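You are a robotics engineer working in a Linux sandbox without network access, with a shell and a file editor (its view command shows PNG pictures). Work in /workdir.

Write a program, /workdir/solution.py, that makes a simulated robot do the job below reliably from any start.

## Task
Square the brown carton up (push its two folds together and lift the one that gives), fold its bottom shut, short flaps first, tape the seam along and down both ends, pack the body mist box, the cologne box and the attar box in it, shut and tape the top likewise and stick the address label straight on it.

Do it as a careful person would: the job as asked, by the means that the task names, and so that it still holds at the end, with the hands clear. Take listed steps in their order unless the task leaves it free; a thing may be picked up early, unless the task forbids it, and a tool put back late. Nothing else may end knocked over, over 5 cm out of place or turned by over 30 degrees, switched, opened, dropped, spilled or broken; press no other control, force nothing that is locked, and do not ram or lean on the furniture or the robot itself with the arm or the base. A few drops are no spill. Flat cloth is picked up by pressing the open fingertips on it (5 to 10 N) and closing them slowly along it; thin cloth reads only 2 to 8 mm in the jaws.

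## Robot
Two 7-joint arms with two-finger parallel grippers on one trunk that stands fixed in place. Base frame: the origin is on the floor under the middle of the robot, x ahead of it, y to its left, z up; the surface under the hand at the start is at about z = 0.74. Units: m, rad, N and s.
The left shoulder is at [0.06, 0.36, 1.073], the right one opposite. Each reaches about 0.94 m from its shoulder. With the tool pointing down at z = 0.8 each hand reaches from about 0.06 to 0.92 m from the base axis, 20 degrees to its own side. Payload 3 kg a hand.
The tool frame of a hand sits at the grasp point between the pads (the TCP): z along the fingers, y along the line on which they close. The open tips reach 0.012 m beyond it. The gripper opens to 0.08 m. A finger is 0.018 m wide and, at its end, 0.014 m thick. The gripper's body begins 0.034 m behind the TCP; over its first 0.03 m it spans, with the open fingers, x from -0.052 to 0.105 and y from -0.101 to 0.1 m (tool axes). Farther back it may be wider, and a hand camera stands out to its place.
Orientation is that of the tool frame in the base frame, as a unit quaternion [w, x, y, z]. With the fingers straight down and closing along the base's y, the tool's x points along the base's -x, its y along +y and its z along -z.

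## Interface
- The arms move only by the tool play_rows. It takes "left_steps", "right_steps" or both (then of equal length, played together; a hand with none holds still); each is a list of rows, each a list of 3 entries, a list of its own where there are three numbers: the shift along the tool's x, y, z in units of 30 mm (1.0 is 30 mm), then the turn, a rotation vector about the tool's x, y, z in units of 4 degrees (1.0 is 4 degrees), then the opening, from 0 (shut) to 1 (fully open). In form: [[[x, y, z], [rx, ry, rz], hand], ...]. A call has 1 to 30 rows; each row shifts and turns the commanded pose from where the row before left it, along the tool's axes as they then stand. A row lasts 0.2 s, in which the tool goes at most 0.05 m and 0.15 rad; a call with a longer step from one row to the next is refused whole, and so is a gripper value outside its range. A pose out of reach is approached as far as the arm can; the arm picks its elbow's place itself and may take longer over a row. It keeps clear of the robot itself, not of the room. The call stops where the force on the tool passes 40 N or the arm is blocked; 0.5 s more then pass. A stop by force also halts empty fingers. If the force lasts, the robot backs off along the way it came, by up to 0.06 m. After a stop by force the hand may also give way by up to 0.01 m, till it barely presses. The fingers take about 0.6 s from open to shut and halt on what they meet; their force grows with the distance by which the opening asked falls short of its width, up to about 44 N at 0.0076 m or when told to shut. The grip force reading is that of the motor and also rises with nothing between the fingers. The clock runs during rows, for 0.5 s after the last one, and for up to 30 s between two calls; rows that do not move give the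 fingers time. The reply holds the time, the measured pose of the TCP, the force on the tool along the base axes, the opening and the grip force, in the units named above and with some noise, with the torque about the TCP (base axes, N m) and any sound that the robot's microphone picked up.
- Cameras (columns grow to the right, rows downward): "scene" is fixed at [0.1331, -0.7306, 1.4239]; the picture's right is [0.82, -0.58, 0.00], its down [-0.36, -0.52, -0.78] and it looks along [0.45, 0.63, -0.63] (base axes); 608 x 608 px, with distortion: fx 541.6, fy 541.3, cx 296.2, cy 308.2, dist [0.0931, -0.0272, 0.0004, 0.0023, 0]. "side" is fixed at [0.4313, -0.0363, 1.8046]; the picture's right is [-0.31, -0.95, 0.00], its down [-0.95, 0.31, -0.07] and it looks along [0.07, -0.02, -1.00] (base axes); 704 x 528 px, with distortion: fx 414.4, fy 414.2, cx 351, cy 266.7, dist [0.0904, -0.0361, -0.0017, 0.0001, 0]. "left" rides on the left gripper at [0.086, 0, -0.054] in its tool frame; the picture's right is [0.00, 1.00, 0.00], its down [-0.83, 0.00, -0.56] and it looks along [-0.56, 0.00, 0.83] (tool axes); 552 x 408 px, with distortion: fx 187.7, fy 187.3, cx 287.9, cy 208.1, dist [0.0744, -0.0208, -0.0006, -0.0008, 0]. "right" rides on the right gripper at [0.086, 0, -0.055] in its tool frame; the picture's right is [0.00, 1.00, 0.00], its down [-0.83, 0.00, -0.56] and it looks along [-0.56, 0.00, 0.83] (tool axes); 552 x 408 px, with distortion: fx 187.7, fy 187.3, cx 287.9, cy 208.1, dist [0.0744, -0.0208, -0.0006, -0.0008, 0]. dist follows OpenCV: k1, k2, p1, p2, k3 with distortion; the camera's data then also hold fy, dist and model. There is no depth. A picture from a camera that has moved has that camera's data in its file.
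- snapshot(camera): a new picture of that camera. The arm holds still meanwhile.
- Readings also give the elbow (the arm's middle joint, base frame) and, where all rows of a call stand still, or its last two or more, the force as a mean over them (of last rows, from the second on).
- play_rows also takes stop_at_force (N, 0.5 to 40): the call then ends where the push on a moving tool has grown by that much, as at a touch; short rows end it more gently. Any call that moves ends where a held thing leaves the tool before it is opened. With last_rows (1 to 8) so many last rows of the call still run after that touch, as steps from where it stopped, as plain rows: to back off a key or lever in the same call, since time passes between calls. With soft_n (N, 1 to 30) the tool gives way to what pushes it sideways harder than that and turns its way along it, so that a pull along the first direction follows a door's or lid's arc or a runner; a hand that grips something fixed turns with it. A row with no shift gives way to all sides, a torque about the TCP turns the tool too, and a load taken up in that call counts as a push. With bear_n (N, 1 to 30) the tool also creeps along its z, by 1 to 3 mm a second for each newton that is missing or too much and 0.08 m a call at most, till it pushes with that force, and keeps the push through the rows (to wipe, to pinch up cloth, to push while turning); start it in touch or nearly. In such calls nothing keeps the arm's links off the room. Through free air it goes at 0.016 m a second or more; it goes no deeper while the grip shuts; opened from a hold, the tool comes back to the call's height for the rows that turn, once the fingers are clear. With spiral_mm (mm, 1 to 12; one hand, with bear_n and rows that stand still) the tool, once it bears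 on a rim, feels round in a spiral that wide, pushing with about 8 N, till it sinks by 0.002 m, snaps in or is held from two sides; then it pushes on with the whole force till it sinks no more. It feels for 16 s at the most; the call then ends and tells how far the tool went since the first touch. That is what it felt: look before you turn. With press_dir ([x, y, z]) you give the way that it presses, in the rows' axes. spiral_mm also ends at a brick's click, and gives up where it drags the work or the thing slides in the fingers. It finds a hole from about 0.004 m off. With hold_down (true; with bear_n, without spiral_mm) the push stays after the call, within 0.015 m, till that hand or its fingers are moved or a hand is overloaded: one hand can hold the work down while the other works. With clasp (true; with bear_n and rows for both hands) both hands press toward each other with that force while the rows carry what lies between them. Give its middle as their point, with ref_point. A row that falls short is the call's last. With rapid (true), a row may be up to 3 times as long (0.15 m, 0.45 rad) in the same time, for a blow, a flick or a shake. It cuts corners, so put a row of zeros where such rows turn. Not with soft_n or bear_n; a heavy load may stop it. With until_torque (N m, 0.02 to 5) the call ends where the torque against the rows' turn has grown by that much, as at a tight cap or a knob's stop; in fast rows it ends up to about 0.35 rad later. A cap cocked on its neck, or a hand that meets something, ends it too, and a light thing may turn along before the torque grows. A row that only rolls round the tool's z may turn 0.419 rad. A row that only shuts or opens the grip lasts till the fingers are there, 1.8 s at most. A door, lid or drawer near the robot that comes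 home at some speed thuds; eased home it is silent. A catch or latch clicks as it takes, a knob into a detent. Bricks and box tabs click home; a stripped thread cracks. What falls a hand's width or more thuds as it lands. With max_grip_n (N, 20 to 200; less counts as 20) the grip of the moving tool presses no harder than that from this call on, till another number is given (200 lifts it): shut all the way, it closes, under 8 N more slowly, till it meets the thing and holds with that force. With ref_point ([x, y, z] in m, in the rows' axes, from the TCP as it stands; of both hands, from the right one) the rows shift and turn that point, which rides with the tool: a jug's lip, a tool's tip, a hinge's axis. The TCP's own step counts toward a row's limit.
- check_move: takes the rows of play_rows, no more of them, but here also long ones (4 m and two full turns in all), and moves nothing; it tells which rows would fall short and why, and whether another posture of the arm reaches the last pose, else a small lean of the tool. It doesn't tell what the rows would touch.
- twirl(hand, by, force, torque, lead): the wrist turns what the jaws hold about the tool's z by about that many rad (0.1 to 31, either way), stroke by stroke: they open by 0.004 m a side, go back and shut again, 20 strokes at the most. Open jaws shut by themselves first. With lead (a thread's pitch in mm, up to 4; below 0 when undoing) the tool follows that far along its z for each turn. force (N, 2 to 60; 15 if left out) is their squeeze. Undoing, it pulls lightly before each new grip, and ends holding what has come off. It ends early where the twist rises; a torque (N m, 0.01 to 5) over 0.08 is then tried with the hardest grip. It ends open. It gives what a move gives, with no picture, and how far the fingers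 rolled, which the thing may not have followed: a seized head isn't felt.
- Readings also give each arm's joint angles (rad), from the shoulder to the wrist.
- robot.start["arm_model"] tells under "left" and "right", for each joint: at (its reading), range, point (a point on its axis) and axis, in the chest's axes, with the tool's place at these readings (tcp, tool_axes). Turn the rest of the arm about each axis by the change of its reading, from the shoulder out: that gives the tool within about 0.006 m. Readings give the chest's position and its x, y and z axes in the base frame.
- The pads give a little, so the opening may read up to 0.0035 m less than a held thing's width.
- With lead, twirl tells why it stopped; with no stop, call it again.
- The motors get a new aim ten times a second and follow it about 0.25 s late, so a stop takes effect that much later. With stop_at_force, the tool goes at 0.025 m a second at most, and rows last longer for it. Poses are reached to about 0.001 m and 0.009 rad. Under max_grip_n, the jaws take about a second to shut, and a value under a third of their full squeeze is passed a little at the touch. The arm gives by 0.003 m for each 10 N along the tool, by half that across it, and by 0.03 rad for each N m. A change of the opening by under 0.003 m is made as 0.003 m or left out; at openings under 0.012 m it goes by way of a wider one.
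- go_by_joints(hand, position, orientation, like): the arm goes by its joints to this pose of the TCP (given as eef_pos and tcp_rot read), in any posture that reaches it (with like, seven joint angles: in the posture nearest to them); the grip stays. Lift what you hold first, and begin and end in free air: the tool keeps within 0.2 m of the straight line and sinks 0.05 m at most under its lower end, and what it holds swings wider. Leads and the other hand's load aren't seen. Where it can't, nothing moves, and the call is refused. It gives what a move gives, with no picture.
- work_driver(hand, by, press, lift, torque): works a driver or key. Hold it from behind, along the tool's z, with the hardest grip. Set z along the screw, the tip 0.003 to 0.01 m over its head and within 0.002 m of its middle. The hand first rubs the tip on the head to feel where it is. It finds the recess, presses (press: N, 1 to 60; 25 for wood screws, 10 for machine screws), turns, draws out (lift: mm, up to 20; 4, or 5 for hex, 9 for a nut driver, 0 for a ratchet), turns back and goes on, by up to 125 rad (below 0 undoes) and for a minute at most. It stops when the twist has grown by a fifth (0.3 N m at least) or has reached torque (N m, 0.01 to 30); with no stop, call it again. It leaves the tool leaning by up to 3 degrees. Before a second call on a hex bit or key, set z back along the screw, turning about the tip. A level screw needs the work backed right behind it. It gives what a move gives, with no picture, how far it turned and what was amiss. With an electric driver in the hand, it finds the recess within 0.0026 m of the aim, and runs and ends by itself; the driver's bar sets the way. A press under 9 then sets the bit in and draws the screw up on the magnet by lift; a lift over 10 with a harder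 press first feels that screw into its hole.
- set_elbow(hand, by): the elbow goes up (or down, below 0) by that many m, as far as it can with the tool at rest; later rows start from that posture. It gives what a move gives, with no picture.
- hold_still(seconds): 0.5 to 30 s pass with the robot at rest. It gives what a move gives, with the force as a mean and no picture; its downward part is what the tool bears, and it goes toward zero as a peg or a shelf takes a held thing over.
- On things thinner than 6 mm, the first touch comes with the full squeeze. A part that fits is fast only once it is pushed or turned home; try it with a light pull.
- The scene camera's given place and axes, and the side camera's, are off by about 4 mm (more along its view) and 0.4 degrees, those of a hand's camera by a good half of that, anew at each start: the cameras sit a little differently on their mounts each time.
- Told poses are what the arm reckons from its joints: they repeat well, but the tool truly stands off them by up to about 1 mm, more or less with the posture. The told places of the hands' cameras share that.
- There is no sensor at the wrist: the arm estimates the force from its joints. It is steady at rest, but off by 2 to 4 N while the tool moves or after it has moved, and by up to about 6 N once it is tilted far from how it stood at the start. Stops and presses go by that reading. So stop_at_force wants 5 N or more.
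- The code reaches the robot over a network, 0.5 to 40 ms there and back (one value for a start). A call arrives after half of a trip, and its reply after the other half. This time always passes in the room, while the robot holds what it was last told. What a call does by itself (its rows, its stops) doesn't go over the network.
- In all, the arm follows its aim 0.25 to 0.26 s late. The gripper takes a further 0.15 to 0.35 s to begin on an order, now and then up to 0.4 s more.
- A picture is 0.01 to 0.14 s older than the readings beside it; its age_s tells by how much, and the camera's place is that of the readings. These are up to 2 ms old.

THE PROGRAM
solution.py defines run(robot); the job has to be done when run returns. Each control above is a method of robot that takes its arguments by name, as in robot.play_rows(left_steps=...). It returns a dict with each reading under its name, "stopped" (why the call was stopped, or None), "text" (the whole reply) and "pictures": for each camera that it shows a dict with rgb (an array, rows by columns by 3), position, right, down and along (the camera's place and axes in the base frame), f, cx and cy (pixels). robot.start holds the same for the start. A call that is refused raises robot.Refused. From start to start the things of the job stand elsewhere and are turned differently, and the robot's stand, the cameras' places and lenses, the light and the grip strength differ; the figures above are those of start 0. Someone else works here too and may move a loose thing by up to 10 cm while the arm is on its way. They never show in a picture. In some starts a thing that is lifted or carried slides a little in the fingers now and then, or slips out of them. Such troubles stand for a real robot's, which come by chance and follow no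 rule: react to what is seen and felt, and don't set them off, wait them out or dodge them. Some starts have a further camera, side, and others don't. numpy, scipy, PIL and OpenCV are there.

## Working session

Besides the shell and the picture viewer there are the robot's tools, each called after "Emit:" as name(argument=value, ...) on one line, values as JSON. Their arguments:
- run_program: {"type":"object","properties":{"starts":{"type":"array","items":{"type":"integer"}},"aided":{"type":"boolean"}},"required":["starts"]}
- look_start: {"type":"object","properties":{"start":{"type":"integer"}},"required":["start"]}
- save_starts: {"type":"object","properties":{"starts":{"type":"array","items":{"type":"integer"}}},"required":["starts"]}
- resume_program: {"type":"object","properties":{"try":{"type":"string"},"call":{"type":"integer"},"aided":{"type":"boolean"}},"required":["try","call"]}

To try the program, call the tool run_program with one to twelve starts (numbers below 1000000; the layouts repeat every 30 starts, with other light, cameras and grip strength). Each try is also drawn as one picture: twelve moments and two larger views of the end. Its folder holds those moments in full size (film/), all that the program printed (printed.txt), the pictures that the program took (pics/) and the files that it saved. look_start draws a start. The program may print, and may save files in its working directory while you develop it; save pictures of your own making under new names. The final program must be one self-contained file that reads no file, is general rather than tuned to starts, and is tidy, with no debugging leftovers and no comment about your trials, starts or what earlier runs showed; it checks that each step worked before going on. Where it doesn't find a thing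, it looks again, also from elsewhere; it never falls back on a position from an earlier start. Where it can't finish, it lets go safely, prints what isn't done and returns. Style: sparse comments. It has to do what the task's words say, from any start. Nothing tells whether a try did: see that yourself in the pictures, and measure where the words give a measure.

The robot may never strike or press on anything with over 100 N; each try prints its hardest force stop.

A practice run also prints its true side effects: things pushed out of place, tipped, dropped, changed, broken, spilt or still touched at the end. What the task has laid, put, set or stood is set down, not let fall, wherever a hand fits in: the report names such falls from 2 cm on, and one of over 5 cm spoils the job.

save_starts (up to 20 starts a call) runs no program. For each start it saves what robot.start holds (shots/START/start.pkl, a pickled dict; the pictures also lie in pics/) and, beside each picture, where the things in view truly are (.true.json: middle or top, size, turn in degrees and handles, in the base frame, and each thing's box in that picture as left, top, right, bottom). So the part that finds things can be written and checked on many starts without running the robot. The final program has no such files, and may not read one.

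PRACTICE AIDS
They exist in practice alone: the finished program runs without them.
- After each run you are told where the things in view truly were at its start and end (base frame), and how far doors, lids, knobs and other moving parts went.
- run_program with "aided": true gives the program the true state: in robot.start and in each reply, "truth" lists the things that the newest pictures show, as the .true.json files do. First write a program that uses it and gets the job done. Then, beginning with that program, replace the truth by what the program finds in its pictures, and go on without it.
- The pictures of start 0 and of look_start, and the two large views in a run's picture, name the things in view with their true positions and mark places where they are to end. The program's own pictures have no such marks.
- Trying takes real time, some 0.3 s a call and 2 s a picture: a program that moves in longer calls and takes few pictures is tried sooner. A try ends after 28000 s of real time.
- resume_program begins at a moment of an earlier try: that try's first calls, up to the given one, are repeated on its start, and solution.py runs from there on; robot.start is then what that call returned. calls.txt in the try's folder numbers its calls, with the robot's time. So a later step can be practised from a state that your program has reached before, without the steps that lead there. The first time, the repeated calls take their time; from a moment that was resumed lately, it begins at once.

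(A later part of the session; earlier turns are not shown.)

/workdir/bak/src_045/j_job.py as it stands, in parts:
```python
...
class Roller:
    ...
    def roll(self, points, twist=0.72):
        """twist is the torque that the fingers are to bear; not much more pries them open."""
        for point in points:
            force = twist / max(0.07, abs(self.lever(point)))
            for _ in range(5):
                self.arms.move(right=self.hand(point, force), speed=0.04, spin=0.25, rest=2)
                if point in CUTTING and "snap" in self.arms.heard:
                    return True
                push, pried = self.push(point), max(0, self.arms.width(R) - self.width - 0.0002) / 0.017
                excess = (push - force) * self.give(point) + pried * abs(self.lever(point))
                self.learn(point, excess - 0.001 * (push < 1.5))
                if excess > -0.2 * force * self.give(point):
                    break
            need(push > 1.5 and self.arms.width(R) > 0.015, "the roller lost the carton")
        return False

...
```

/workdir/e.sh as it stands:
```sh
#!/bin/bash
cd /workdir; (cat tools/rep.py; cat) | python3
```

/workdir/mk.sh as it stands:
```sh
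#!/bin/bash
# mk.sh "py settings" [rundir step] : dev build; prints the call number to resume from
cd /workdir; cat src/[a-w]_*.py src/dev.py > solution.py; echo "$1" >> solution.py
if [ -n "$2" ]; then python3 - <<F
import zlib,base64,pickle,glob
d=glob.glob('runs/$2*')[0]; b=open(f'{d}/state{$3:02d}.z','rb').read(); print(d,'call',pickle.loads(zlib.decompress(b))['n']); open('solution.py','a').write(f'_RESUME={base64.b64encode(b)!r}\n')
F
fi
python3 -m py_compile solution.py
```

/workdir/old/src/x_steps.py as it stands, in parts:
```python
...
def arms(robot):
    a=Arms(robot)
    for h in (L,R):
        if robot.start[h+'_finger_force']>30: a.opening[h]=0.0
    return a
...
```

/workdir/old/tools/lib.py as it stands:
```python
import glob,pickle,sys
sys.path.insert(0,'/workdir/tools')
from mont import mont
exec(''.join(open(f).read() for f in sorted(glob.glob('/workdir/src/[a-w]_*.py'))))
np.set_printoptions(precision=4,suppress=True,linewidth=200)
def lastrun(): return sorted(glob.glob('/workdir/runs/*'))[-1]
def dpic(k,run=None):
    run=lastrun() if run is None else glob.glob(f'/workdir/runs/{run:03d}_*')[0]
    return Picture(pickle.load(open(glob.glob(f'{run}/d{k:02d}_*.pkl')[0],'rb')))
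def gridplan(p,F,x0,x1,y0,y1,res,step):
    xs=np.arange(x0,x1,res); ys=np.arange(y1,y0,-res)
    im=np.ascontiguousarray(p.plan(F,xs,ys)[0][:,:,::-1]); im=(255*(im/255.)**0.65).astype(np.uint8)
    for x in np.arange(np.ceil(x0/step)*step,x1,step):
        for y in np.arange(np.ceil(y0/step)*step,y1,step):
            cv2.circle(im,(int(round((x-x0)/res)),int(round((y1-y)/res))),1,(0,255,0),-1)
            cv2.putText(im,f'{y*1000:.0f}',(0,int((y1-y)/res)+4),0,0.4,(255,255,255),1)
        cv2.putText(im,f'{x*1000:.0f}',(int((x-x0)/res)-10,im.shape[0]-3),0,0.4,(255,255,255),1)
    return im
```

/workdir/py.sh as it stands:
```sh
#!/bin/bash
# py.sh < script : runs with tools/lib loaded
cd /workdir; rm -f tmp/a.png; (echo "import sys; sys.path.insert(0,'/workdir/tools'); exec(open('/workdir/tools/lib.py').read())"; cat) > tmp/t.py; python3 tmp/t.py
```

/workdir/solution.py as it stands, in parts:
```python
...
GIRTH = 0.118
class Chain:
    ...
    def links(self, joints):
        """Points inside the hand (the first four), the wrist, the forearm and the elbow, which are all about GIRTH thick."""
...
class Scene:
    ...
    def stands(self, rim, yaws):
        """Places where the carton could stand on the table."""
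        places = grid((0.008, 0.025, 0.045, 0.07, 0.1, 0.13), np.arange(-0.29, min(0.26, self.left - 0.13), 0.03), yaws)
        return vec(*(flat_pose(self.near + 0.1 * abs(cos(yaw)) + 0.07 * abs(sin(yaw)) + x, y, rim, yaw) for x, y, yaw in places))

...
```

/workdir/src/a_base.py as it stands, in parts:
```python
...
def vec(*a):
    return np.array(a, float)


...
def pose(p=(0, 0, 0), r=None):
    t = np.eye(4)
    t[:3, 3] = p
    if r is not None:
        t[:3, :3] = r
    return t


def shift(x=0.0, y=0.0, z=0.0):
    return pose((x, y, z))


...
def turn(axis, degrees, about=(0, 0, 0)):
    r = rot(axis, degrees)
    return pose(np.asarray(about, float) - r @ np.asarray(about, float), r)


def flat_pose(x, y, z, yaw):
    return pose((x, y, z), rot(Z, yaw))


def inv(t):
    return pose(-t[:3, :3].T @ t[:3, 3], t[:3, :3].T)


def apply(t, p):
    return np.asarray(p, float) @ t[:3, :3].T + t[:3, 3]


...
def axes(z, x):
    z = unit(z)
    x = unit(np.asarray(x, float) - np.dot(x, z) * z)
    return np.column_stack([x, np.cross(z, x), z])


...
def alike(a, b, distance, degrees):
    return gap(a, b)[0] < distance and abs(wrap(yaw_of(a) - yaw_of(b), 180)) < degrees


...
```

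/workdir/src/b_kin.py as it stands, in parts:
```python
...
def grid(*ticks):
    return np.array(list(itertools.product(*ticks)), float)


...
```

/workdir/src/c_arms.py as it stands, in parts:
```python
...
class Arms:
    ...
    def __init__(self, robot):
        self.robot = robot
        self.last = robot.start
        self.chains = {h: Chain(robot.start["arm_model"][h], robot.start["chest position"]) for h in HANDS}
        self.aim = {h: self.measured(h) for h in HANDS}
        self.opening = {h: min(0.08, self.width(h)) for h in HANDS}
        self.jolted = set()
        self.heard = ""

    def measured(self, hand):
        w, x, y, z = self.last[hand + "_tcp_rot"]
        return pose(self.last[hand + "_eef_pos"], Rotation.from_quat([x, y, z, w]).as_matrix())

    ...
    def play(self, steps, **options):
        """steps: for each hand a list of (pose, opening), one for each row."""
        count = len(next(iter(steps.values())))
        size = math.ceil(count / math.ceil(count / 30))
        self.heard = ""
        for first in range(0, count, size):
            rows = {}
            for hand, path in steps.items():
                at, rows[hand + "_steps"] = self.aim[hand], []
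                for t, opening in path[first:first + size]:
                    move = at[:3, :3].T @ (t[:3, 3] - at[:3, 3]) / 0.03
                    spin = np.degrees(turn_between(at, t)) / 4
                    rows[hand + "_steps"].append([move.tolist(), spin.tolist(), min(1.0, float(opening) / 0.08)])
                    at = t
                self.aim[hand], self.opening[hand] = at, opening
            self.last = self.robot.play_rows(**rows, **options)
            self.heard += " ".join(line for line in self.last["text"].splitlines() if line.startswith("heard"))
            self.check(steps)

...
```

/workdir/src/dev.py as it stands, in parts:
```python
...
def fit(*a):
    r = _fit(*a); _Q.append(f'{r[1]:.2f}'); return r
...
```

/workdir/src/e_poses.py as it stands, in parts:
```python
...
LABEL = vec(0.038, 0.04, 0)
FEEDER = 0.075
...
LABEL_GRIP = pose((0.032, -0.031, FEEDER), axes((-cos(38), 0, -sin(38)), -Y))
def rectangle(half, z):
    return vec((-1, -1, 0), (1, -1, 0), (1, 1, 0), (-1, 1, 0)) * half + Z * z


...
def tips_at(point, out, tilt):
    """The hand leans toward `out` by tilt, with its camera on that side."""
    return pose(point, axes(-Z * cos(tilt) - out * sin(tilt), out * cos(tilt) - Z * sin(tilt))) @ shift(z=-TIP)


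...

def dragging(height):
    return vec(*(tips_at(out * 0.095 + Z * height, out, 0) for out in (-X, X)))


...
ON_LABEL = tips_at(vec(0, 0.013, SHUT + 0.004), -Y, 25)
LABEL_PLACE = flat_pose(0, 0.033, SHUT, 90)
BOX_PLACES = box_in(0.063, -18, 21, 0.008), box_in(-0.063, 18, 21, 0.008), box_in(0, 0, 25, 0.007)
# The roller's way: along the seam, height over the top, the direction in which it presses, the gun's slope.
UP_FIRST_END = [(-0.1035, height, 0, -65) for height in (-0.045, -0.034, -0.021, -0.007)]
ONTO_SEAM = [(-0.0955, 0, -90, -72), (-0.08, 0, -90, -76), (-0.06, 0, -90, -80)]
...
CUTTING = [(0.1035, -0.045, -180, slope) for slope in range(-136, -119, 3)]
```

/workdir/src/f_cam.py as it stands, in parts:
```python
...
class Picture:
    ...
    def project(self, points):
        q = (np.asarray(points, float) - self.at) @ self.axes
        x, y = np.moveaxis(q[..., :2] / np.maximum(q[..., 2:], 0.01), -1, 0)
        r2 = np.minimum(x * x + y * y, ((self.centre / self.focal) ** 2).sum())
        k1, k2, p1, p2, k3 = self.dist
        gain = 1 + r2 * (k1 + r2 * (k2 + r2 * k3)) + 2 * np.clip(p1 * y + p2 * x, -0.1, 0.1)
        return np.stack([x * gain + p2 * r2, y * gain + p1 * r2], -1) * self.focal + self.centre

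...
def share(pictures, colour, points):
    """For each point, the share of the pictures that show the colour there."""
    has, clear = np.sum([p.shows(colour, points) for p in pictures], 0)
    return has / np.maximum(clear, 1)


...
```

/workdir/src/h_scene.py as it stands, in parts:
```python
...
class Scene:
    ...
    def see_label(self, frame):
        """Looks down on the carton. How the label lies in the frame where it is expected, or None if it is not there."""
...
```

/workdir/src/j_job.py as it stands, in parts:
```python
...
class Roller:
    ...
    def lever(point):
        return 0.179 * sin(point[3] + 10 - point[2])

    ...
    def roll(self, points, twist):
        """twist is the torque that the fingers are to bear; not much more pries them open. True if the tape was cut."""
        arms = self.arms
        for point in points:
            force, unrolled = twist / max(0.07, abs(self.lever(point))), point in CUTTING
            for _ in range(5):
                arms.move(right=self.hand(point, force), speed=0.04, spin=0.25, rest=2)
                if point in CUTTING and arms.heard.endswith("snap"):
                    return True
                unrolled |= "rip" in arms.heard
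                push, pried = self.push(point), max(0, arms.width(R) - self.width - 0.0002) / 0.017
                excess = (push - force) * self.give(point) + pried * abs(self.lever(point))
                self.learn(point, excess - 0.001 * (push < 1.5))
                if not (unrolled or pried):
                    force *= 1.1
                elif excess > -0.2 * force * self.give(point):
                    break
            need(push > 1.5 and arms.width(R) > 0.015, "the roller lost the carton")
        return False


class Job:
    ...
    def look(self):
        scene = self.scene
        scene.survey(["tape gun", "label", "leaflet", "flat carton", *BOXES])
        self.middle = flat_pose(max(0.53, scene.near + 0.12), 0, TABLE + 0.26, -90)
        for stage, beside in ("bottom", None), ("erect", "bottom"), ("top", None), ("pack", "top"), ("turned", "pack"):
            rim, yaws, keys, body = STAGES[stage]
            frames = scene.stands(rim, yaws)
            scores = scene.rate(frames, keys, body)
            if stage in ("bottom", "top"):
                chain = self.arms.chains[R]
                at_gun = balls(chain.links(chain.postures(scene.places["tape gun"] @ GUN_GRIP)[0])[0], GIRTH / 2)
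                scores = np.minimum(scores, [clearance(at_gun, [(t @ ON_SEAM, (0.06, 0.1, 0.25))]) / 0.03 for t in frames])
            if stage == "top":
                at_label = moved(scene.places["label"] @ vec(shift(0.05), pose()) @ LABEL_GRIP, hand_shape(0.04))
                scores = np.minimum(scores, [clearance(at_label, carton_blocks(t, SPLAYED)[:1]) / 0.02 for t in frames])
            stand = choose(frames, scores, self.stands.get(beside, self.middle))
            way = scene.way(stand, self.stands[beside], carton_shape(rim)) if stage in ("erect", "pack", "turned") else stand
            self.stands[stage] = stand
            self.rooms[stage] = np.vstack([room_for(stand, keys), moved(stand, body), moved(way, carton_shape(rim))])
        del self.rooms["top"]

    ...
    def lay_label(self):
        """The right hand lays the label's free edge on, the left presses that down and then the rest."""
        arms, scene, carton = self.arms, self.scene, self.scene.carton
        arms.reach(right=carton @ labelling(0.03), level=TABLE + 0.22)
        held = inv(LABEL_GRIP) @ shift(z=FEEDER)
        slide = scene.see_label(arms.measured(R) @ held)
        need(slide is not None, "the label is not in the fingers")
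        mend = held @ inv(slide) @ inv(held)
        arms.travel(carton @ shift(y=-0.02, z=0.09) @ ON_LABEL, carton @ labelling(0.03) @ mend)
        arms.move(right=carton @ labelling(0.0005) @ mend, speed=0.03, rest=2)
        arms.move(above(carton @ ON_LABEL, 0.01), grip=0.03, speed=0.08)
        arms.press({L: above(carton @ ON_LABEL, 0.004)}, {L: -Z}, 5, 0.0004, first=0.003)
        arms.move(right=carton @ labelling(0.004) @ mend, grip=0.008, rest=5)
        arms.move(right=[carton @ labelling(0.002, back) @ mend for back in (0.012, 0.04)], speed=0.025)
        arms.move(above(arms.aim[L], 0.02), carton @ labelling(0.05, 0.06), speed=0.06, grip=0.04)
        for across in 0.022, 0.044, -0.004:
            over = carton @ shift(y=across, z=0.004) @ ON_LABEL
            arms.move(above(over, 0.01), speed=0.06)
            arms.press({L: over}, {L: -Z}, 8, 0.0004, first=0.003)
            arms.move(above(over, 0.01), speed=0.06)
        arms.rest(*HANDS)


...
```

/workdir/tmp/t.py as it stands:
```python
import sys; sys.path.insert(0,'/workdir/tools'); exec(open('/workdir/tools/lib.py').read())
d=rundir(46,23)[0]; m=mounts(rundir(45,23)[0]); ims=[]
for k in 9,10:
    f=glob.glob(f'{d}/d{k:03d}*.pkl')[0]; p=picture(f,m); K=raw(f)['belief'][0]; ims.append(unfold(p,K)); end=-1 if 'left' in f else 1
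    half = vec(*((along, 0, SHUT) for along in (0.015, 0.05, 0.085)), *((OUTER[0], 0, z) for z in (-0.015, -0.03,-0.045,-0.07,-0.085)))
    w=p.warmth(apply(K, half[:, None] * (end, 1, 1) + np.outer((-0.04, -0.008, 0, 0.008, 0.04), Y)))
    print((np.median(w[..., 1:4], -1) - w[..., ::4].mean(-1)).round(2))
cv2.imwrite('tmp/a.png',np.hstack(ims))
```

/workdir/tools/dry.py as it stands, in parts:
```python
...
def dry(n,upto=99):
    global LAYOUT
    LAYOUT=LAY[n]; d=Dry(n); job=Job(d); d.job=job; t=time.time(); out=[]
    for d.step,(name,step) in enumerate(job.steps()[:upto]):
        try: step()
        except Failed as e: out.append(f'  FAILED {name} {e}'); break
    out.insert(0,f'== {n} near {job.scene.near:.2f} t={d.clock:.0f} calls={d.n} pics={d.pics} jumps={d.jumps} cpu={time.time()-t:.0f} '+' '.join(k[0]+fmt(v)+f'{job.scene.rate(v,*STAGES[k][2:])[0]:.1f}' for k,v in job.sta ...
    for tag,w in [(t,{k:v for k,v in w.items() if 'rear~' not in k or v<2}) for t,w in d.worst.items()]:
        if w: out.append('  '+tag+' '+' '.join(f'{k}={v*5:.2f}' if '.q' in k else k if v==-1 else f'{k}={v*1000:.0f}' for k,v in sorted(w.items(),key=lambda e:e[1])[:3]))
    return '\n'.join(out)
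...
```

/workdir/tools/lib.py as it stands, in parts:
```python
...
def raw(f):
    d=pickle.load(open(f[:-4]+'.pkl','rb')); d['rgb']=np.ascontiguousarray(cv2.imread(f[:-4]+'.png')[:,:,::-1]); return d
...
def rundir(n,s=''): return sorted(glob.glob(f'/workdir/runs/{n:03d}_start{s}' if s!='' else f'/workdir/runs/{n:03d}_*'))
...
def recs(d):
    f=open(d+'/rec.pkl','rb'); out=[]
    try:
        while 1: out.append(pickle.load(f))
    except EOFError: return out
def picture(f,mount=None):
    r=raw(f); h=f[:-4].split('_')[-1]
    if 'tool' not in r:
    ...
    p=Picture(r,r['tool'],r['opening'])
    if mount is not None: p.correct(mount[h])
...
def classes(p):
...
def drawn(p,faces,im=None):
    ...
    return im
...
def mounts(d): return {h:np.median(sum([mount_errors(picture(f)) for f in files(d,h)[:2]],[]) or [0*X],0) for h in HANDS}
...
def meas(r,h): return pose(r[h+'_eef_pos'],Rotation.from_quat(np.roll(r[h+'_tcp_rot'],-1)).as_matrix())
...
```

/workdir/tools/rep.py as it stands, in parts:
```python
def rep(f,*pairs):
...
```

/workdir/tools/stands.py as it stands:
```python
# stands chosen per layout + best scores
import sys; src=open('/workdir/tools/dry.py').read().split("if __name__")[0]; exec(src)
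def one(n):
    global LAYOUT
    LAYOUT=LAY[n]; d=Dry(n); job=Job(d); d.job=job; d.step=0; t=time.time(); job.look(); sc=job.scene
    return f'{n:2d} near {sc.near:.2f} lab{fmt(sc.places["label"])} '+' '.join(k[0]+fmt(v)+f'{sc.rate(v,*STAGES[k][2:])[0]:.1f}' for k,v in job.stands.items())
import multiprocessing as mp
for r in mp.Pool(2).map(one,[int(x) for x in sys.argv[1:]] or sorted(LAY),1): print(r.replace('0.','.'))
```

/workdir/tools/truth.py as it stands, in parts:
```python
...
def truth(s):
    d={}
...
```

```bash
cd /workdir && ./py.sh <<'E'
d=rundir(47,23)[0]; m=mounts(rundir(45,23)[0]); ims=[]
f=glob.glob(f'{d}/d015*.pkl')[0]; p=picture(f,m); c=raw(f)['call']; r=[x[2] for x in recs(d) if x[2]['call']<=c][-1]
F=meas(r,R)@inv(LABEL_GRIP)@shift(z=FEEDER); t=p.truth['address label']; print(t, apply(inv(F),vec(*t['centre'])))
im=drawn(p,apply(F,rectangle(LABEL,0)[None])); q=np.int32(p.project(F[:3,3])); cr=lambda im: cv2.resize(im[q[1]-68:q[1]+68,q[0]-68:q[0]+68],None,fx=3,fy=3)
cv2.imwrite('tmp/a.png',np.hstack([im,cr(im),cr(classes(p))]))
E
grep -vE "shut:392|fold_long:41[12]<shut ..rear~[a-z]*=[0-9]$" tmp/dry.txt | awk '/^==/{h=$1" "$2; next} {print h, $0}' | cut -c1-110 | grep -vE "q4=0.0[1-9]"
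```

```text
{'name': 'address label', 'centre': [0.455, 0.069, 0.88], 'size': [0.076, 0.08, 0.0], 'yaw': -71.0, 'tilt': 29, 'foot_top_z': [0.86, 0.901]} [ 0.0108  0.0001 -0.0251]
== 1   1.lay_out:301<squeeze ARMS=-8
== 1   1.lay_out:302<squeeze ARMS=-5
== 1   1.lay_out:304<squeeze ARMS=1
== 1   11.take_label:511<stick_label r.JUMP=-34
== 2   1.withdraw:348<erect r.q4=0.00
== 2   3.fold_long:413<shut l.q4=0.00
== 3   1.withdraw:348<erect l.JUMP=-39 l.wrist-own=-6
== 3   3.fold_long:412<shut l.rear~rear=7 ARMS=7
== 4   3.fold_long:413<shut l.q4=0.00
== 5   3._roll<tape:436 r.body~wrist=-1
== 12   1.squeeze:316<erect r.cam-tape=8
== 15   1.carry:260<put l.JUMP=-26
== 15   1.withdraw:348<erect r.q4=0.00
== 15   3.fold_long:413<shut l.q4=0.00
== 18   3.fold_long:413<shut l.q4=0.00
== 19   3.fold_long:412<shut ARMS=7 l.rear~rear=7
== 19   4.withdraw:348<turn_over r.q4=0.00
== 21   10.is_taped<_taped l.REACH
== 21   10.shut:398 l.REACH
== 21   11.see_label<_label l.REACH l.neck~rear=-27
== 21   11.stick_label:521 l.REACH l.neck~rear=-26
== 25   1.withdraw:348<erect l.JUMP=-39
== 27   4.turn_over:468 l.cam-feeder=8
== 27   11.lay_label:535<stick_label r.JUMP=-53
```

View /workdir/tmp/a.png

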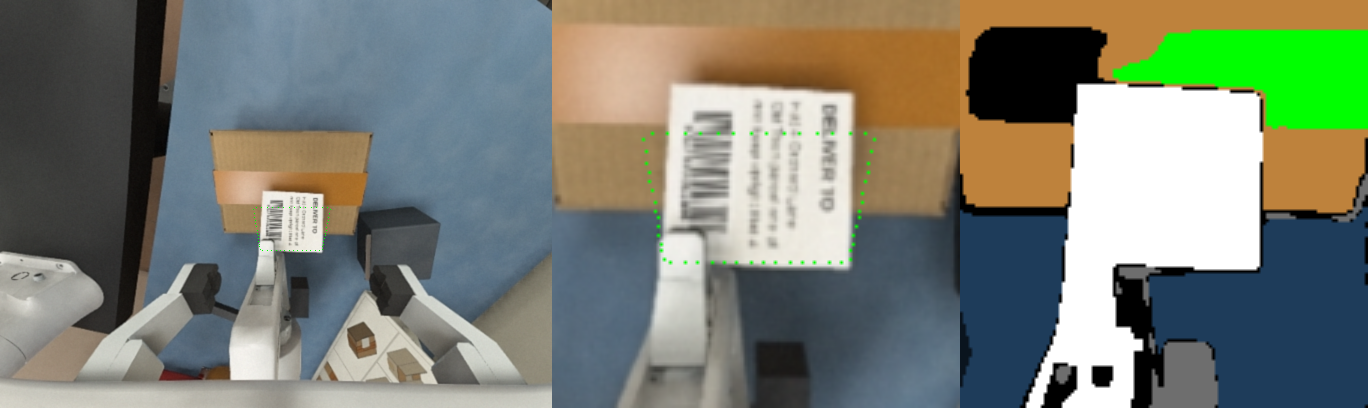

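```bash
cd /workdir && ./e.sh <<'E'
rep('e_poses.py','LABEL_PLACE = ','LABEL_HELD = inv(pose(r=axes(-X, -Y))) @ turn(X, -8) @ turn(Y, -9) @ shift(-0.032, 0.031)\nLABEL_PLACE = ','(-0.045, -0.034, -0.021, -0.007)','(-0.045, -0.026, -0.007)')
rep('j_job.py','''        held = inv(LABEL_GRIP) @ shift(z=FEEDER)
        slide = scene.see_label(arms.measured(R) @ held)''','''        slide = scene.see_label(arms.measured(R) @ LABEL_HELD)''',
'mend = held @ inv(slide) @ inv(held)','mend = pose() if alike(slide, pose(), 0.005, 3) else LABEL_HELD @ inv(slide) @ inv(LABEL_HELD)',
'''force, unrolled = twist / max(0.07, abs(self.lever(point))), point in CUTTING''','''force = twist / max(0.07, abs(self.lever(point)))''',
'''                unrolled |= "rip" in arms.heard
''','','if not (unrolled or pried):','if not ("rip" in arms.heard or pried or point in CUTTING):',
'''"the roller lost the carton")
''','''"the roller lost the carton")
            arms.heard = ""
''')
rep('c_arms.py','''        self.heard = ""
        for first''','''        for first''')
E
./py.sh <<'E'
d=rundir(47,23)[0]; m=mounts(rundir(45,23)[0]); ims=[]
f=glob.glob(f'{d}/d015*.pkl')[0]; p=picture(f,m); c=raw(f)['call']; r=[x[2] for x in recs(d) if x[2]['call']<=c][-1]
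for D in pose(),flat_pose(0.005,0,0,0),turn(Z,10,vec(.032,-.031,0)),turn(Z,-10,vec(.032,-.031,0)),turn(Z,20,vec(.032,-.031,0)):
    frame=meas(r,R)@LABEL_HELD@inv(D); outline=rectangle(LABEL,0)[None]
    print(D[:2,3],share([p], "white", apply(frame, grid(*np.outer(LABEL, np.linspace(-0.8, 0.8, 7))))).mean().round(2),fit([(p,'white',lambda x,y,yaw: apply(frame@flat_pose(x,y,0,yaw),outline))],(0,0,0),(.01,.01,10)))
print(apply(inv(meas(r,R)@LABEL_HELD),vec(*p.truth['address label']['centre'])))
E
grep -A8 "== 21 " tmp/dry.txt | head -3; grep -E "^== (2|4|5|14|20|24|25|28|29) " tmp/dry.txt | cut -d' ' -f2-4,10-
```

```text
[0. 0.] 1.0 (array([-0.0009,  0.0025, -4.0567]), np.float64(0.9464285714285714))
[0.005 0.   ] 1.0 (array([ 0.004 ,  0.0025, -4.0346]), np.float64(0.9464285714285714))
[-0.0049 -0.006 ] 0.98 (array([-0.0062, -0.0037,  5.5321]), np.float64(0.875))
[0.0059 0.0051] 0.92 (array([  0.005 ,   0.0075, -13.9148]), np.float64(0.7321428571428571))
[-0.0087 -0.0128] 0.84 (array([-0.01  , -0.0111, 13.7432]), np.float64(0.5535714285714286))
[-0.0001  0.0007  0.0027]
== 21 near 0.33 t=818 calls=409 pics=59 jumps=30 cpu=22 b(0.47,-0.02,-152)0.8 e(0.47,-0.02,-144)1.0 t(0.54,-0.23,-168)0.9 p(0.49,0.07,-152)1.0 t(0.51,0.07,-84)1.0
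  3.fold_long:411<shut r.rear~neck=4
  3.fold_long:412<shut l.rear~rear=7
2 near 0.23 b(0.42,0.04,-144)0.6 e(0.42,0.04,-144)1.0 t(0.44,0.10,-168)0.8 p(0.48,0.10,-152)1.0 t(0.44,0.07,-84)1.0
4 near 0.27 b(0.42,0.04,-144)0.6 e(0.42,0.04,-136)1.0 t(0.44,0.22,-176)0.9 p(0.49,0.22,-152)1.0 t(0.49,0.19,-76)1.0
5 near 0.23 b(0.34,-0.11,-112)0.5 e(0.38,0.07,-120)1.0 t(0.43,0.22,-176)0.7 p(0.48,0.19,-152)0.8 t(0.42,0.04,-76)1.0
14 near 0.22 b(0.44,-0.02,-144)0.6 e(0.44,0.01,-144)1.0 t(0.42,0.25,-176)0.6 p(0.47,0.22,-152)0.7 t(0.46,0.10,-60)1.0
20 near 0.28 b(0.47,-0.02,-152)0.7 e(0.47,-0.02,-144)1.0 t(0.51,0.07,-176)1.0 p(0.50,0.07,-152)1.0 t(0.49,0.07,-84)1.0
24 near 0.22 b(0.44,-0.02,-144)0.6 e(0.44,0.01,-144)1.0 t(0.44,0.10,-160)0.9 p(0.47,0.10,-152)1.0 t(0.44,0.07,-76)1.0
25 near 0.27 b(0.46,0.01,-152)0.7 e(0.45,0.01,-120)1.0 t(0.43,0.10,-160)0.8 p(0.49,0.13,-152)1.0 t(0.48,0.10,-84)1.0
28 near 0.38 b(0.52,-0.17,-160)0.8 e(0.54,-0.17,-144)1.0 t(0.49,0.07,-176)1.0 p(0.50,0.07,-152)1.0 t(0.50,0.07,-84)1.0
29 near 0.33 b(0.49,-0.08,-152)0.8 e(0.49,-0.08,-128)1.0 t(0.48,0.07,-168)1.0 p(0.49,0.07,-152)1.0 t(0.51,0.07,-84)1.0
```

```bash
cd /workdir && ./e.sh <<'E'
rep('e_poses.py','@ shift(-0.032, 0.031)\n','@ flat_pose(-0.033, 0.033, 0, -3.5)\n',
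'''def dragging(height):
    return vec(*(tips_at(out * 0.095 + Z * height, out, 0) for''','''def dragging(height):
    return vec(*(tips_at(out * 0.095 + Z * height, out, 4) for''')
rep('j_job.py','alike(slide, pose(), 0.005, 3)','alike(slide, pose(), 0.006, 4)','("top", None), ("pack", "top"),','("pack", None), ("top", "pack"),')
E
sed -i "s/if 'rear~' not in k or v<2}/if v<0.002 or not re.search('rear~|l.body-K|q4',k)}/" tools/dry.py; OMP_NUM_THREADS=1 python3 tools/dry.py > tmp/dry.txt 2>&1; cat > ds.sh <<'E'
#!/bin/bash
awk '/^==/{h=$2; next} {print h, $0}' /workdir/tmp/dry.txt | grep -vE " l.body-K=2$| ..q4=0.0.$" | cut -c1-120
E
chmod +x ds.sh; ./ds.sh; grep '^==' tmp/dry.txt | grep -E '\)(0\.[0-5]|-)' | cut -d' ' -f2-4,10-;  ./mk.sh "_FAILS=3; _PEEK=range(12)"
```

```text
 multiprocessing.pool.RemoteTraceback: 
 """
 Traceback (most recent call last):
   File "/workdir/tools/dry.py", line 124, in dry
     try: step()
          ~~~~^^
   File "<string>", line 1224, in look
 KeyError: None
 """
 
 The above exception was the direct cause of the following exception:
 
 Traceback (most recent call last):
   File "/workdir/tools/dry.py", line 134, in <module>
     for r in p.starmap(dry,[(n,up) for n in a],1): print(r)
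              ~~~~~~~~~^^^^^^^^^^^^^^^^^^^^^^^^^^^
 KeyError: None
```

```bash
cd /workdir && ./e.sh <<'E'
rep('j_job.py','if stage in ("erect", "pack", "turned") else stand','if beside else stand')
E
OMP_NUM_THREADS=1 timeout 570 python3 tools/dry.py > tmp/dry.txt 2>&1; ./ds.sh; grep '^==' tmp/dry.txt | grep -E '\)(0\.[0-5]|-)' | cut -d' ' -f2-4,10-;  ./mk.sh "_FAILS=3; _PEEK=range(12)"
```

```text
(no output)
```

```bash
cd /workdir && (OMP_NUM_THREADS=1 python3 tools/dry.py > tmp/dry.txt 2>&1 &) ; cp -r src bak/src_048; tail -1 solution.py
```

```text
_FAILS=3; _PEEK=range(12)
```

Emit:
run_program(starts=[0,1,2,3,5,7,9,14,19,24,26,28], aided=true)

```text
start 0: the program ran to its end; ended at 1132 s after 631 calls; force stops 0; side effects: none; picture: runs/048_start0/film.png
truly, at the start (base frame, m): brown carton middle [0.498, -0.147, 0.742], turned -76.0 degrees; body mist box middle [0.406, 0.089, 0.758], turned -33.0 degrees; brown carton inside top [0.455, -0.158, 0.813], turned -76.0 degrees; cologne box middle [0.665, 0.143, 0.758], turned -73.0 degrees; attar box middle [0.525, 0.048, 0.758], turned 152.0 degrees; address label middle [0.636, -0.085, 0.815], turned -77.0 degrees; brown carton back top flap middle [0.616, -0.262, 0.751], turned to 0.0 degrees (shut 90.0, open 0.0); brown carton right top flap middle [0.62, -0.292, 0.744], turned to -0.0 degrees (shut 90.0, open 0.0); brown carton back wall middle [0.533, -0.283, 0.751], turned to 178.0 degrees (shut 90.0, open 0.0); brown carton right wall middle [0.54, -0.312, 0.744], turned to 2.0 degrees (shut 90.0, open 0.0); brown carton back bottom flap middle [0.449, -0.304, 0.751], turned to 0.0 degrees (shut 90.0, open 0.0); brown carton front top flap middle [0.582,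 -0.126, 0.742], turned to 0.0 degrees (shut 90.0, open 0.0); brown carton right bottom flap middle [0.46, -0.332, 0.744], turned to -0.0 degrees (shut 90.0, open 0.0); label feeder middle [0.678, -0.076, 0.777], turned -77.0 degrees; brown carton left top flap middle [0.571, -0.098, 0.748], turned to 0.0 degrees (shut 90.0, open 0.0); red tape gun middle [0.469, -0.477, 0.769], turned 13.0 degrees
truly, at the end (base frame, m): brown carton middle [0.509, 0.002, 0.792], turned -176.0 degrees; body mist box middle [0.45, 0.077, 0.765], turned -177.0 degrees; brown carton inside top [0.504, 0.074, 0.748], turned -176.0 degrees; cologne box middle [0.561, 0.079, 0.765], turned -170.0 degrees; attar box middle [0.503, 0.084, 0.761], turned -176.0 degrees; address label middle [0.508, 0.046, 0.845], turned -86.0 degrees; brown carton back top flap middle [0.502, 0.11, 0.843], turned to 90.3 degrees (shut 90.0, open 0.0); brown carton back wall middle [0.5, 0.146, 0.792], turned to 90.1 degrees (shut 90.0, open 0.0); red tape gun middle [0.471, -0.475, 0.769], turned 13.0 degrees; brown carton right top flap middle [0.438, 0.069, 0.839], turned to 90.0 degrees (shut 90.0, open 0.0); brown carton left top flap middle [0.57, 0.079, 0.839], turned to 90.0 degrees (shut 90.0, open 0.0); brown carton front top flap middle [0.507, 0.038, 0.843], turned to 90.3 degrees (shut 90.0, open 0.0); brown carton right wall middle [0.403, 0.067, 0.792], turned to 89.9 degrees (shut 90.0, open 0.0); brown carton left wall middle [0.606, 0.081, 0.792], turned to 89.9 degrees (shut 90.0, open 0.0); brown carton back bottom flap middle [0.502, 0.11, 0.742], turned to 90.0 degrees (shut 90.0, open 0.0); brown carton left bottom flap middle [0.57, 0.079, 0.745], turned to 89.7 degrees (shut 90.0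, open 0.0)
truly, parts that move: brown carton back top flap turns from 90 (shut) to 0 (open) degrees: 0 at the start, -79 to 90.3 on the way, 90.3 at the end; brown carton right top flap turns from 90 (shut) to 0 (open) degrees: -0 at the start, -98.2 to 140.7 on the way, 90 at the end; brown carton back wall turns from 90 (shut) to 0 (open) degrees: 178 at the start, 45 to 178 on the way, 90.1 at the end; brown carton right wall turns from 90 (shut) to 0 (open) degrees: 2 at the start, 2 to 135 on the way, 89.9 at the end; brown carton back bottom flap turns from 90 (shut) to 0 (open) degrees: 0 at the start, -0.2 to 90.4 on the way, 90 at the end; brown carton front top flap turns from 90 (shut) to 0 (open) degrees: 0 at the start, -79.5 to 90.4 on the way, 90.3 at the end; brown carton right bottom flap turns from 90 (shut) to 0 (open) degrees: -0 at the start, -0 to 153.9 on the way, 89.9 at the end; brown carton left top flap turns from 90 (shut) to 0 (open) degrees: 0 at the start, -98.2 to 140.8 on the way, 90 at the end

start 1: the program ran to its end; ended at 905 s after 524 calls; force stops 0; side effects: none; picture: runs/048_start1/film.png
truly, at the start (base frame, m): brown carton middle [0.414, -0.254, 0.742], turned -35.0 degrees; body mist box middle [0.376, -0.015, 0.758], turned 167.0 degrees; brown carton inside top [0.388, -0.29, 0.813], turned -35.0 degrees; cologne box middle [0.503, -0.007, 0.758], turned 86.0 degrees; attar box middle [0.362, 0.161, 0.758], turned 63.0 degrees; address label middle [0.623, 0.015, 0.815], turned -113.0 degrees; brown carton back wall middle [0.529, -0.333, 0.751], turned to 178.0 degrees (shut 90.0, open 0.0); brown carton back bottom flap middle [0.479, -0.404, 0.751], turned to 0.0 degrees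 (shut 90.0, open 0.0); brown carton back top flap middle [0.578, -0.262, 0.751], turned to 0.0 degrees (shut 90.0, open 0.0); red tape gun middle [0.593, -0.63, 0.769], turned -15.0 degrees; brown carton left top flap middle [0.436, -0.169, 0.748], turned to 0.0 degrees (shut 90.0, open 0.0); label feeder middle [0.662, -0.003, 0.777], turned -113.0 degrees; brown carton front bottom flap middle [0.364, -0.325, 0.742], turned to 0.0 degrees (shut 90.0, open 0.0); brown carton left wall middle [0.389, -0.237, 0.748], turned to 2.0 degrees (shut 90.0, open 0.0); brown carton left bottom flap middle [0.342, -0.304, 0.748], turned to 0.0 degrees (shut 90.0, open 0.0); brown carton front top flap middle [0.463, -0.183, 0.742], turned to 0.0 degrees (shut 90.0, open 0.0)
truly, at the end (base frame, m): brown carton middle [0.393, 0.06, 0.861], turned -144.0 degrees; body mist box middle [0.82, 0.31, 0.758], turned 0.0 degrees; brown carton inside top [0.435, 0.002, 0.906], turned -144.0 degrees; cologne box middle [0.73, 0.309, 0.758], turned 180.0 degrees; attar box middle [0.76, 0.189, 0.758], turned 90.0 degrees; address label middle [0.623, 0.015, 0.815], turned -113.0 degrees; brown carton right bottom flap middle [0.382, -0.036, 0.908], turned to 90.0 degrees (shut 90.0, open 0.0); brown carton left bottom flap middle [0.491, 0.04, 0.908], turned to 90.0 degrees (shut 90.0, open 0.0); brown carton right wall middle [0.354, -0.057, 0.861], turned to 91.3 degrees (shut 90.0, open 0.0); brown carton left wall middle [0.519, 0.062, 0.861], turned to 91.3 degrees (shut 90.0, open 0.0); brown carton front bottom flap middle [0.414, 0.031, 0.912], turned to 90.3 degrees (shut 90.0, open 0.0); brown carton back bottom flap middle [0.459, -0.026, 0.912], turned to 90.3 degrees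 (shut 90.0, open 0.0); brown carton back wall middle [0.48, -0.055, 0.861], turned to 88.7 degrees (shut 90.0, open 0.0); brown carton right top flap middle [0.354, -0.057, 0.779], turned to -0.0 degrees (shut 90.0, open 0.0); brown carton left top flap middle [0.519, 0.062, 0.779], turned to 0.4 degrees (shut 90.0, open 0.0); brown carton front top flap middle [0.393, 0.06, 0.775], turned to -0.5 degrees (shut 90.0, open 0.0)
truly, parts that move: brown carton back wall turns from 90 (shut) to 0 (open) degrees: 178 at the start, 45 to 178 on the way, 88.7 at the end; brown carton back bottom flap turns from 90 (shut) to 0 (open) degrees: 0 at the start, -1.4 to 90.4 on the way, 90.3 at the end; brown carton back top flap turns from 90 (shut) to 0 (open) degrees: 0 at the start, 0 to 8.9 on the way, 1.2 at the end; brown carton left top flap turns from 90 (shut) to 0 (open) degrees: 0 at the start, 0 to 0.5 on the way, 0.4 at the end; brown carton front bottom flap turns from 90 (shut) to 0 (open) degrees: 0 at the start, -1.4 to 90.4 on the way, 90.3 at the end; brown carton left wall turns from 90 (shut) to 0 (open) degrees: 2 at the start, 2 to 135 on the way, 91.3 at the end; brown carton left bottom flap turns from 90 (shut) to 0 (open) degrees: 0 at the start, 0 to 154.4 on the way, 90 at the end; brown carton front top flap turns from 90 (shut) to 0 (open) degrees: 0 at the start, -3.3 to 3.9 on the way, -0.5 at the end
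Stopped at 3 shutting and taping the bottom Failed('the tape does not lie along the seam and down both ends')

start 2: the program ran to its end; ended at 949 s after 517 calls; force stops 0; side effects: none; picture: runs/048_start2/film.png
truly, at the start (base frame, m): brown carton middle [0.418, -0.192, 0.742], turned -108.0 degrees; body mist box middle [0.279, 0.058, 0.758], turned -126.0 degrees; brown carton inside top [0.376, -0.178, 0.813], turned -108.0 degrees; cologne box middle [0.482, 0.129, 0.758], turned -32.0 degrees; attar box middle [0.58, 0.123, 0.758], turned 5.0 degrees; address label middle [0.588, -0.01, 0.815], turned -90.0 degrees; brown carton left top flap middle [0.506, -0.189, 0.748], turned to 0.0 degrees (shut 90.0, open 0.0); brown carton front top flap middle [0.5, -0.219, 0.742], turned to 0.0 degrees (shut 90.0, open 0.0); brown carton back top flap middle [0.458, -0.352, 0.751], turned to 0.0 degrees (shut 90.0, open 0.0); brown carton left wall middle [0.427, -0.163, 0.748], turned to 2.0 degrees (shut 90.0, open 0.0); brown carton back wall middle [0.375, -0.325, 0.751], turned to 178.0 degrees (shut 90.0, open 0.0); brown carton right top flap middle [0.445, -0.379, 0.744], turned to -0.0 degrees (shut 90.0, open 0.0); brown carton right wall middle [0.366, -0.354, 0.744], turned to 2.0 degrees (shut 90.0, open 0.0); brown carton left bottom flap middle [0.349, -0.138, 0.748], turned to 0.0 degrees (shut 90.0, open 0.0); brown carton front bottom flap middle [0.336, -0.166, 0.742], turned to 0.0 degrees (shut 90.0, open 0.0); label feeder middle [0.631, -0.01, 0.777], turned -90.0 degrees
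truly, at the end (base frame, m): brown carton middle [0.466, 0.035, 0.792], turned -160.0 degrees; body mist box middle [0.386, 0.09, 0.765], turned -161.0 degrees; brown carton inside top [0.442, 0.102, 0.748], turned -160.0 degrees; cologne box middle [0.491, 0.123, 0.765], turned 25.0 degrees; attar box middle [0.434, 0.113, 0.761], turned -161.0 degrees; address label middle [0.453, 0.073, 0.845], turned -71.0 degrees; brown carton back top flap middle [0.429, 0.136, 0.843], turned to 90.3 degrees (shut 90.0, open 0.0); brown carton left top flap middle [0.504, 0.125, 0.839], turned to 89.9 degrees (shut 90.0, open 0.0); brown carton back wall middle [0.417, 0.17, 0.792], turned to 90.1 degrees (shut 90.0, open 0.0); brown carton front top flap middle [0.454, 0.068, 0.843], turned to 90.3 degrees (shut 90.0, open 0.0); brown carton left wall middle [0.537, 0.137, 0.792], turned to 89.9 degrees (shut 90.0, open 0.0); brown carton right top flap middle [0.379, 0.079, 0.839], turned to 89.9 degrees (shut 90.0, open 0.0); red tape gun middle [0.455, -0.556, 0.769], turned 10.0 degrees; brown carton left bottom flap middle [0.504, 0.125, 0.745], turned to 89.7 degrees (shut 90.0, open 0.0); brown carton back bottom flap middle [0.429, 0.136, 0.742], turned to 90.0 degrees (shut 90.0, open 0.0); brown carton right wall middle [0.346, 0.067, 0.792], turned to 89.9 degrees (shut 90.0, open 0.0)
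truly, parts that move: brown carton left top flap turns from 90 (shut) to 0 (open) degrees: 0 at the start, -96.4 to 140.7 on the way, 89.9 at the end; brown carton front top flap turns from 90 (shut) to 0 (open) degrees: 0 at the start, -78.3 to 90.3 on the way, 90.3 at the end; brown carton back top flap turns from 90 (shut) to 0 (open) degrees: 0 at the start, -79.6 to 90.3 on the way, 90.3 at the end; brown carton left wall turns from 90 (shut) to 0 (open) degrees: 2 at the start, 2 to 135 on the way, 89.9 at the end; brown carton back wall turns from 90 (shut) to 0 (open) degrees: 178 at the start, 45 to 178 on the way, 90.1 at the end; brown carton right top flap turns from 90 (shut) to 0 (open) degrees: -0 at the start, -98.4 to 140.6 on the way, 89.9 at the end; brown carton right wall turns from 90 (shut) to 0 (open) degrees: 2 at the start, 2 to 135 on the way, 89.9 at the end; brown carton left bottom flap turns from 90 (shut) to 0 (open) degrees: 0 at the start, 0 to 153.4 on the way, 89.7 at the end

start 3: the program ran to its end; ended at 783 s after 455 calls; force stops 0; side effects: wk carton front bottom is still touched; wk gun is still touched; picture: runs/048_start3/film.png
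truly, at the start (base frame, m): brown carton middle [0.395, -0.14, 0.742], turned -90.0 degrees; body mist box middle [0.294, 0.041, 0.758], turned -79.0 degrees; brown carton inside top [0.35, -0.14, 0.813], turned -90.0 degrees; cologne box middle [0.56, 0.113, 0.758], turned 125.0 degrees; attar box middle [0.416, 0.213, 0.758], turned -43.0 degrees; address label middle [0.588, -0.01, 0.815], turned -90.0 degrees; brown carton back top flap middle [0.481, -0.28, 0.751], turned to 0.0 degrees (shut 90.0, open 0.0); brown carton right top flap middle [0.477, -0.31, 0.744], turned to -0.0 degrees (shut 90.0, open 0.0); carton leaflet middle [0.839, -0.33, 0.873], turned -90.0 degrees; brown carton front top flap middle [0.481, -0.14, 0.742], turned to 0.0 degrees (shut 90.0, open 0.0); brown carton back wall middle [0.395, -0.28, 0.751], turned to 178.0 degrees (shut 90.0, open 0.0); brown carton left top flap middle [0.477, -0.11, 0.748], turned to 0.0 degrees (shut 90.0, open 0.0); brown carton right wall middle [0.395, -0.31, 0.744], turned to 2.0 degrees (shut 90.0, open 0.0); label feeder middle [0.631, -0.01, 0.777], turned -90.0 degrees; brown carton left wall middle [0.395, -0.11, 0.748], turned to 2.0 degrees (shut 90.0, open 0.0); brown carton back bottom flap middle [0.309, -0.28, 0.751], turned to 0.0 degrees (shut 90.0, open 0.0)
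truly, at the end (base frame, m): brown carton middle [0.385, 0.091, 0.861], turned -145.0 degrees; body mist box middle [0.82, 0.341, 0.758], turned -180.0 degrees; brown carton inside top [0.426, 0.032, 0.906], turned -145.0 degrees; cologne box middle [0.703, 0.34, 0.758], turned -180.0 degrees; attar box middle [0.79, 0.221, 0.758], turned -89.0 degrees; address label middle [0.588, -0.011, 0.815], turned -90.0 degrees; brown carton front bottom flap middle [0.406, 0.062, 0.912], turned to 89.5 degrees (shut 90.0, open 0.0); red tape gun middle [0.265, -0.074, 0.99], turned 41.0 degrees; brown carton right bottom flap middle [0.373, -0.004, 0.908], turned to 89.7 degrees (shut 90.0, open 0.0); brown carton left bottom flap middle [0.482, 0.07, 0.908], turned to 89.6 degrees (shut 90.0, open 0.0); brown carton back bottom flap middle [0.453, -0.002, 0.934], turned to 53.1 degrees (shut 90.0, open 0.0); brown carton right wall middle [0.344, -0.025, 0.861], turned to 90.9 degrees (shut 90.0, open 0.0); brown carton left wall middle [0.511, 0.091, 0.861], turned to 90.9 degrees (shut 90.0, open 0.0); brown carton back wall middle [0.469, -0.025, 0.861], turned to 89.1 degrees (shut 90.0, open 0.0); brown carton front top flap middle [0.385, 0.092, 0.775], turned to -1.1 degrees (shut 90.0, open 0.0); brown carton right top flap middle [0.344, -0.025, 0.779], turned to -0.0 degrees (shut 90.0, open 0.0)
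truly, parts that move: brown carton back top flap turns from 90 (shut) to 0 (open) degrees: 0 at the start, 0 to 9.3 on the way, 2.3 at the end; brown carton right top flap turns from 90 (shut) to 0 (open) degrees: -0 at the start, -0 to -0 on the way, -0 at the end; brown carton front top flap turns from 90 (shut) to 0 (open) degrees: 0 at the start, -1.1 to 3.6 on the way, -1.1 at the end; brown carton back wall turns from 90 (shut) to 0 (open) degrees: 178 at the start, 45 to 178 on the way, 89.1 at the end; brown carton left top flap turns from 90 (shut) to 0 (open) degrees: 0 at the start, 0 to 0 on the way, 0 at the end; brown carton right wall turns from 90 (shut) to 0 (open) degrees: 2 at the start, 2 to 135 on the way, 90.9 at the end; brown carton left wall turns from 90 (shut) to 0 (open) degrees: 2 at the start, 2 to 135 on the way, 90.9 at the end; brown carton back bottom flap turns from 90 (shut) to 0 (open) degrees: 0 at the start, 0 to 90.3 on the way, 53.1 at the end
Stopped at 3 shutting and taping the bottom Failed('the roller lost the carton')

start 5: the program ran to its end; ended at 376 s after 191 calls; force stops 1, the hardest at 47 N; side effects: wk carton back bottom is still touched; wk carton front bottom is still touched; wk gun is still touched; picture: runs/048_start5/film.png
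truly, at the start (base frame, m): brown carton middle [0.41, -0.047, 0.742], turned -93.0 degrees; body mist box middle [0.335, 0.321, 0.758], turned 100.0 degrees; brown carton inside top [0.366, -0.045, 0.813], turned -93.0 degrees; cologne box middle [0.381, 0.169, 0.758], turned 66.0 degrees; attar box middle [0.605, 0.269, 0.758], turned -42.0 degrees; address label middle [0.557, 0.061, 0.815], turned -76.0 degrees; brown carton back top flap middle [0.49, -0.191, 0.751], turned to 0.0 degrees (shut 90.0, open 0.0); carton leaflet middle [0.802, -0.116, 0.873], turned -89.0 degrees; brown carton front top flap middle [0.496, -0.051, 0.742], turned to 0.0 degrees (shut 90.0, open 0.0); brown carton right top flap middle [0.484, -0.22, 0.744], turned to -0.0 degrees (shut 90.0, open 0.0); brown carton left top flap middle [0.494, -0.021, 0.748], turned to 0.0 degrees (shut 90.0, open 0.0); label feeder middle [0.599, 0.072, 0.777], turned -76.0 degrees; brown carton back wall middle [0.404, -0.186, 0.751], turned to 178.0 degrees (shut 90.0, open 0.0); brown carton right wall middle [0.402, -0.217, 0.744], turned to 2.0 degrees (shut 90.0, open 0.0); brown carton left wall middle [0.412, -0.017, 0.748], turned to 2.0 degrees (shut 90.0, open 0.0); brown carton back bottom flap middle [0.317, -0.182, 0.751], turned to 0.0 degrees (shut 90.0, open 0.0)
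truly, at the end (base frame, m): brown carton middle [0.275, -0.084, 0.861], turned -112.0 degrees; body mist box middle [0.82, 0.463, 0.758], turned 46.0 degrees; brown carton inside top [0.342, -0.111, 0.906], turned -112.0 degrees; cologne box middle [0.699, 0.459, 0.758], turned 180.0 degrees; attar box middle [0.58, 0.459, 0.758], turned 45.0 degrees; address label middle [0.557, 0.061, 0.815], turned -76.0 degrees; brown carton right bottom flap middle [0.316, -0.169, 0.908], turned to 89.6 degrees (shut 90.0, open 0.0); brown carton front bottom flap middle [0.308, -0.098, 0.913], turned to 88.0 degrees (shut 90.0, open 0.0); brown carton back bottom flap middle [0.378, -0.119, 0.913], turned to 89.3 degrees (shut 90.0, open 0.0); red tape gun middle [0.435, 0.12, 0.976], turned -111.0 degrees; brown carton right wall middle [0.305, -0.203, 0.861], turned to 92.6 degrees (shut 90.0, open 0.0); brown carton left bottom flap middle [0.369, -0.048, 0.908], turned to 89.7 degrees (shut 90.0, open 0.0); brown carton back wall middle [0.411, -0.132, 0.861], turned to 87.4 degrees (shut 90.0, open 0.0); brown carton left wall middle [0.381, -0.014, 0.861], turned to 92.6 degrees (shut 90.0, open 0.0); brown carton right top flap middle [0.305, -0.203, 0.779], turned to -0.1 degrees (shut 90.0, open 0.0); brown carton front top flap middle [0.277, -0.085, 0.775], turned to 3.5 degrees (shut 90.0, open 0.0)
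truly, parts that move: brown carton back top flap turns from 90 (shut) to 0 (open) degrees: 0 at the start, 0 to 7.6 on the way, 1.8 at the end; brown carton front top flap turns from 90 (shut) to 0 (open) degrees: 0 at the start, 0 to 3.7 on the way, 3.5 at the end; brown carton right top flap turns from 90 (shut) to 0 (open) degrees: -0 at the start, -0.1 to -0 on the way, -0.1 at the end; brown carton left top flap turns from 90 (shut) to 0 (open) degrees: 0 at the start, 0 to 0 on the way, 0 at the end; brown carton back wall turns from 90 (shut) to 0 (open) degrees: 178 at the start, 45 to 178 on the way, 87.4 at the end; brown carton right wall turns from 90 (shut) to 0 (open) degrees: 2 at the start, 2 to 135 on the way, 92.6 at the end; brown carton left wall turns from 90 (shut) to 0 (open) degrees: 2 at the start, 2 to 135 on the way, 92.6 at the end; brown carton back bottom flap turns from 90 (shut) to 0 (open) degrees: 0 at the start, -1.3 to 90.3 on the way, 89.3 at the end
Stopped at 3 shutting and taping the bottom stopped in row 1 (left hand): the arm was blocked (hand on the other arm); the commanded pose is now

start 7: the program ran to its end; ended at 445 s after 244 calls; force stops 0; side effects: none; picture: runs/048_start7/film.png
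truly, at the start (base frame, m): brown carton middle [0.372, -0.231, 0.742], turned -66.0 degrees; body mist box middle [0.273, -0.051, 0.758], turned -86.0 degrees; brown carton inside top [0.331, -0.25, 0.813], turned -66.0 degrees; cologne box middle [0.4, 0.021, 0.758], turned -27.0 degrees; attar box middle [0.437, 0.181, 0.758], turned -83.0 degrees; address label middle [0.6, -0.041, 0.815], turned -88.0 degrees; label feeder middle [0.643, -0.039, 0.777], turned -88.0 degrees; brown carton back top flap middle [0.507, -0.324, 0.751], turned to 0.0 degrees (shut 90.0, open 0.0); brown carton back wall middle [0.429, -0.359, 0.751], turned to 178.0 degrees (shut 90.0, open 0.0); brown carton right bottom flap middle [0.366, -0.42, 0.744], turned to -0.0 degrees (shut 90.0, open 0.0); brown carton back bottom flap middle [0.35, -0.394, 0.751], turned to 0.0 degrees (shut 90.0, open 0.0); brown carton left top flap middle [0.435, -0.17, 0.748], turned to 0.0 degrees (shut 90.0, open 0.0); red tape gun middle [0.546, -0.638, 0.769], turned 15.0 degrees; brown carton front top flap middle [0.45, -0.196, 0.742], turned to 0.0 degrees (shut 90.0, open 0.0); brown carton left wall middle [0.359, -0.204, 0.748], turned to 2.0 degrees (shut 90.0, open 0.0); brown carton front bottom flap middle [0.293, -0.267, 0.742], turned to 0.0 degrees (shut 90.0, open 0.0)
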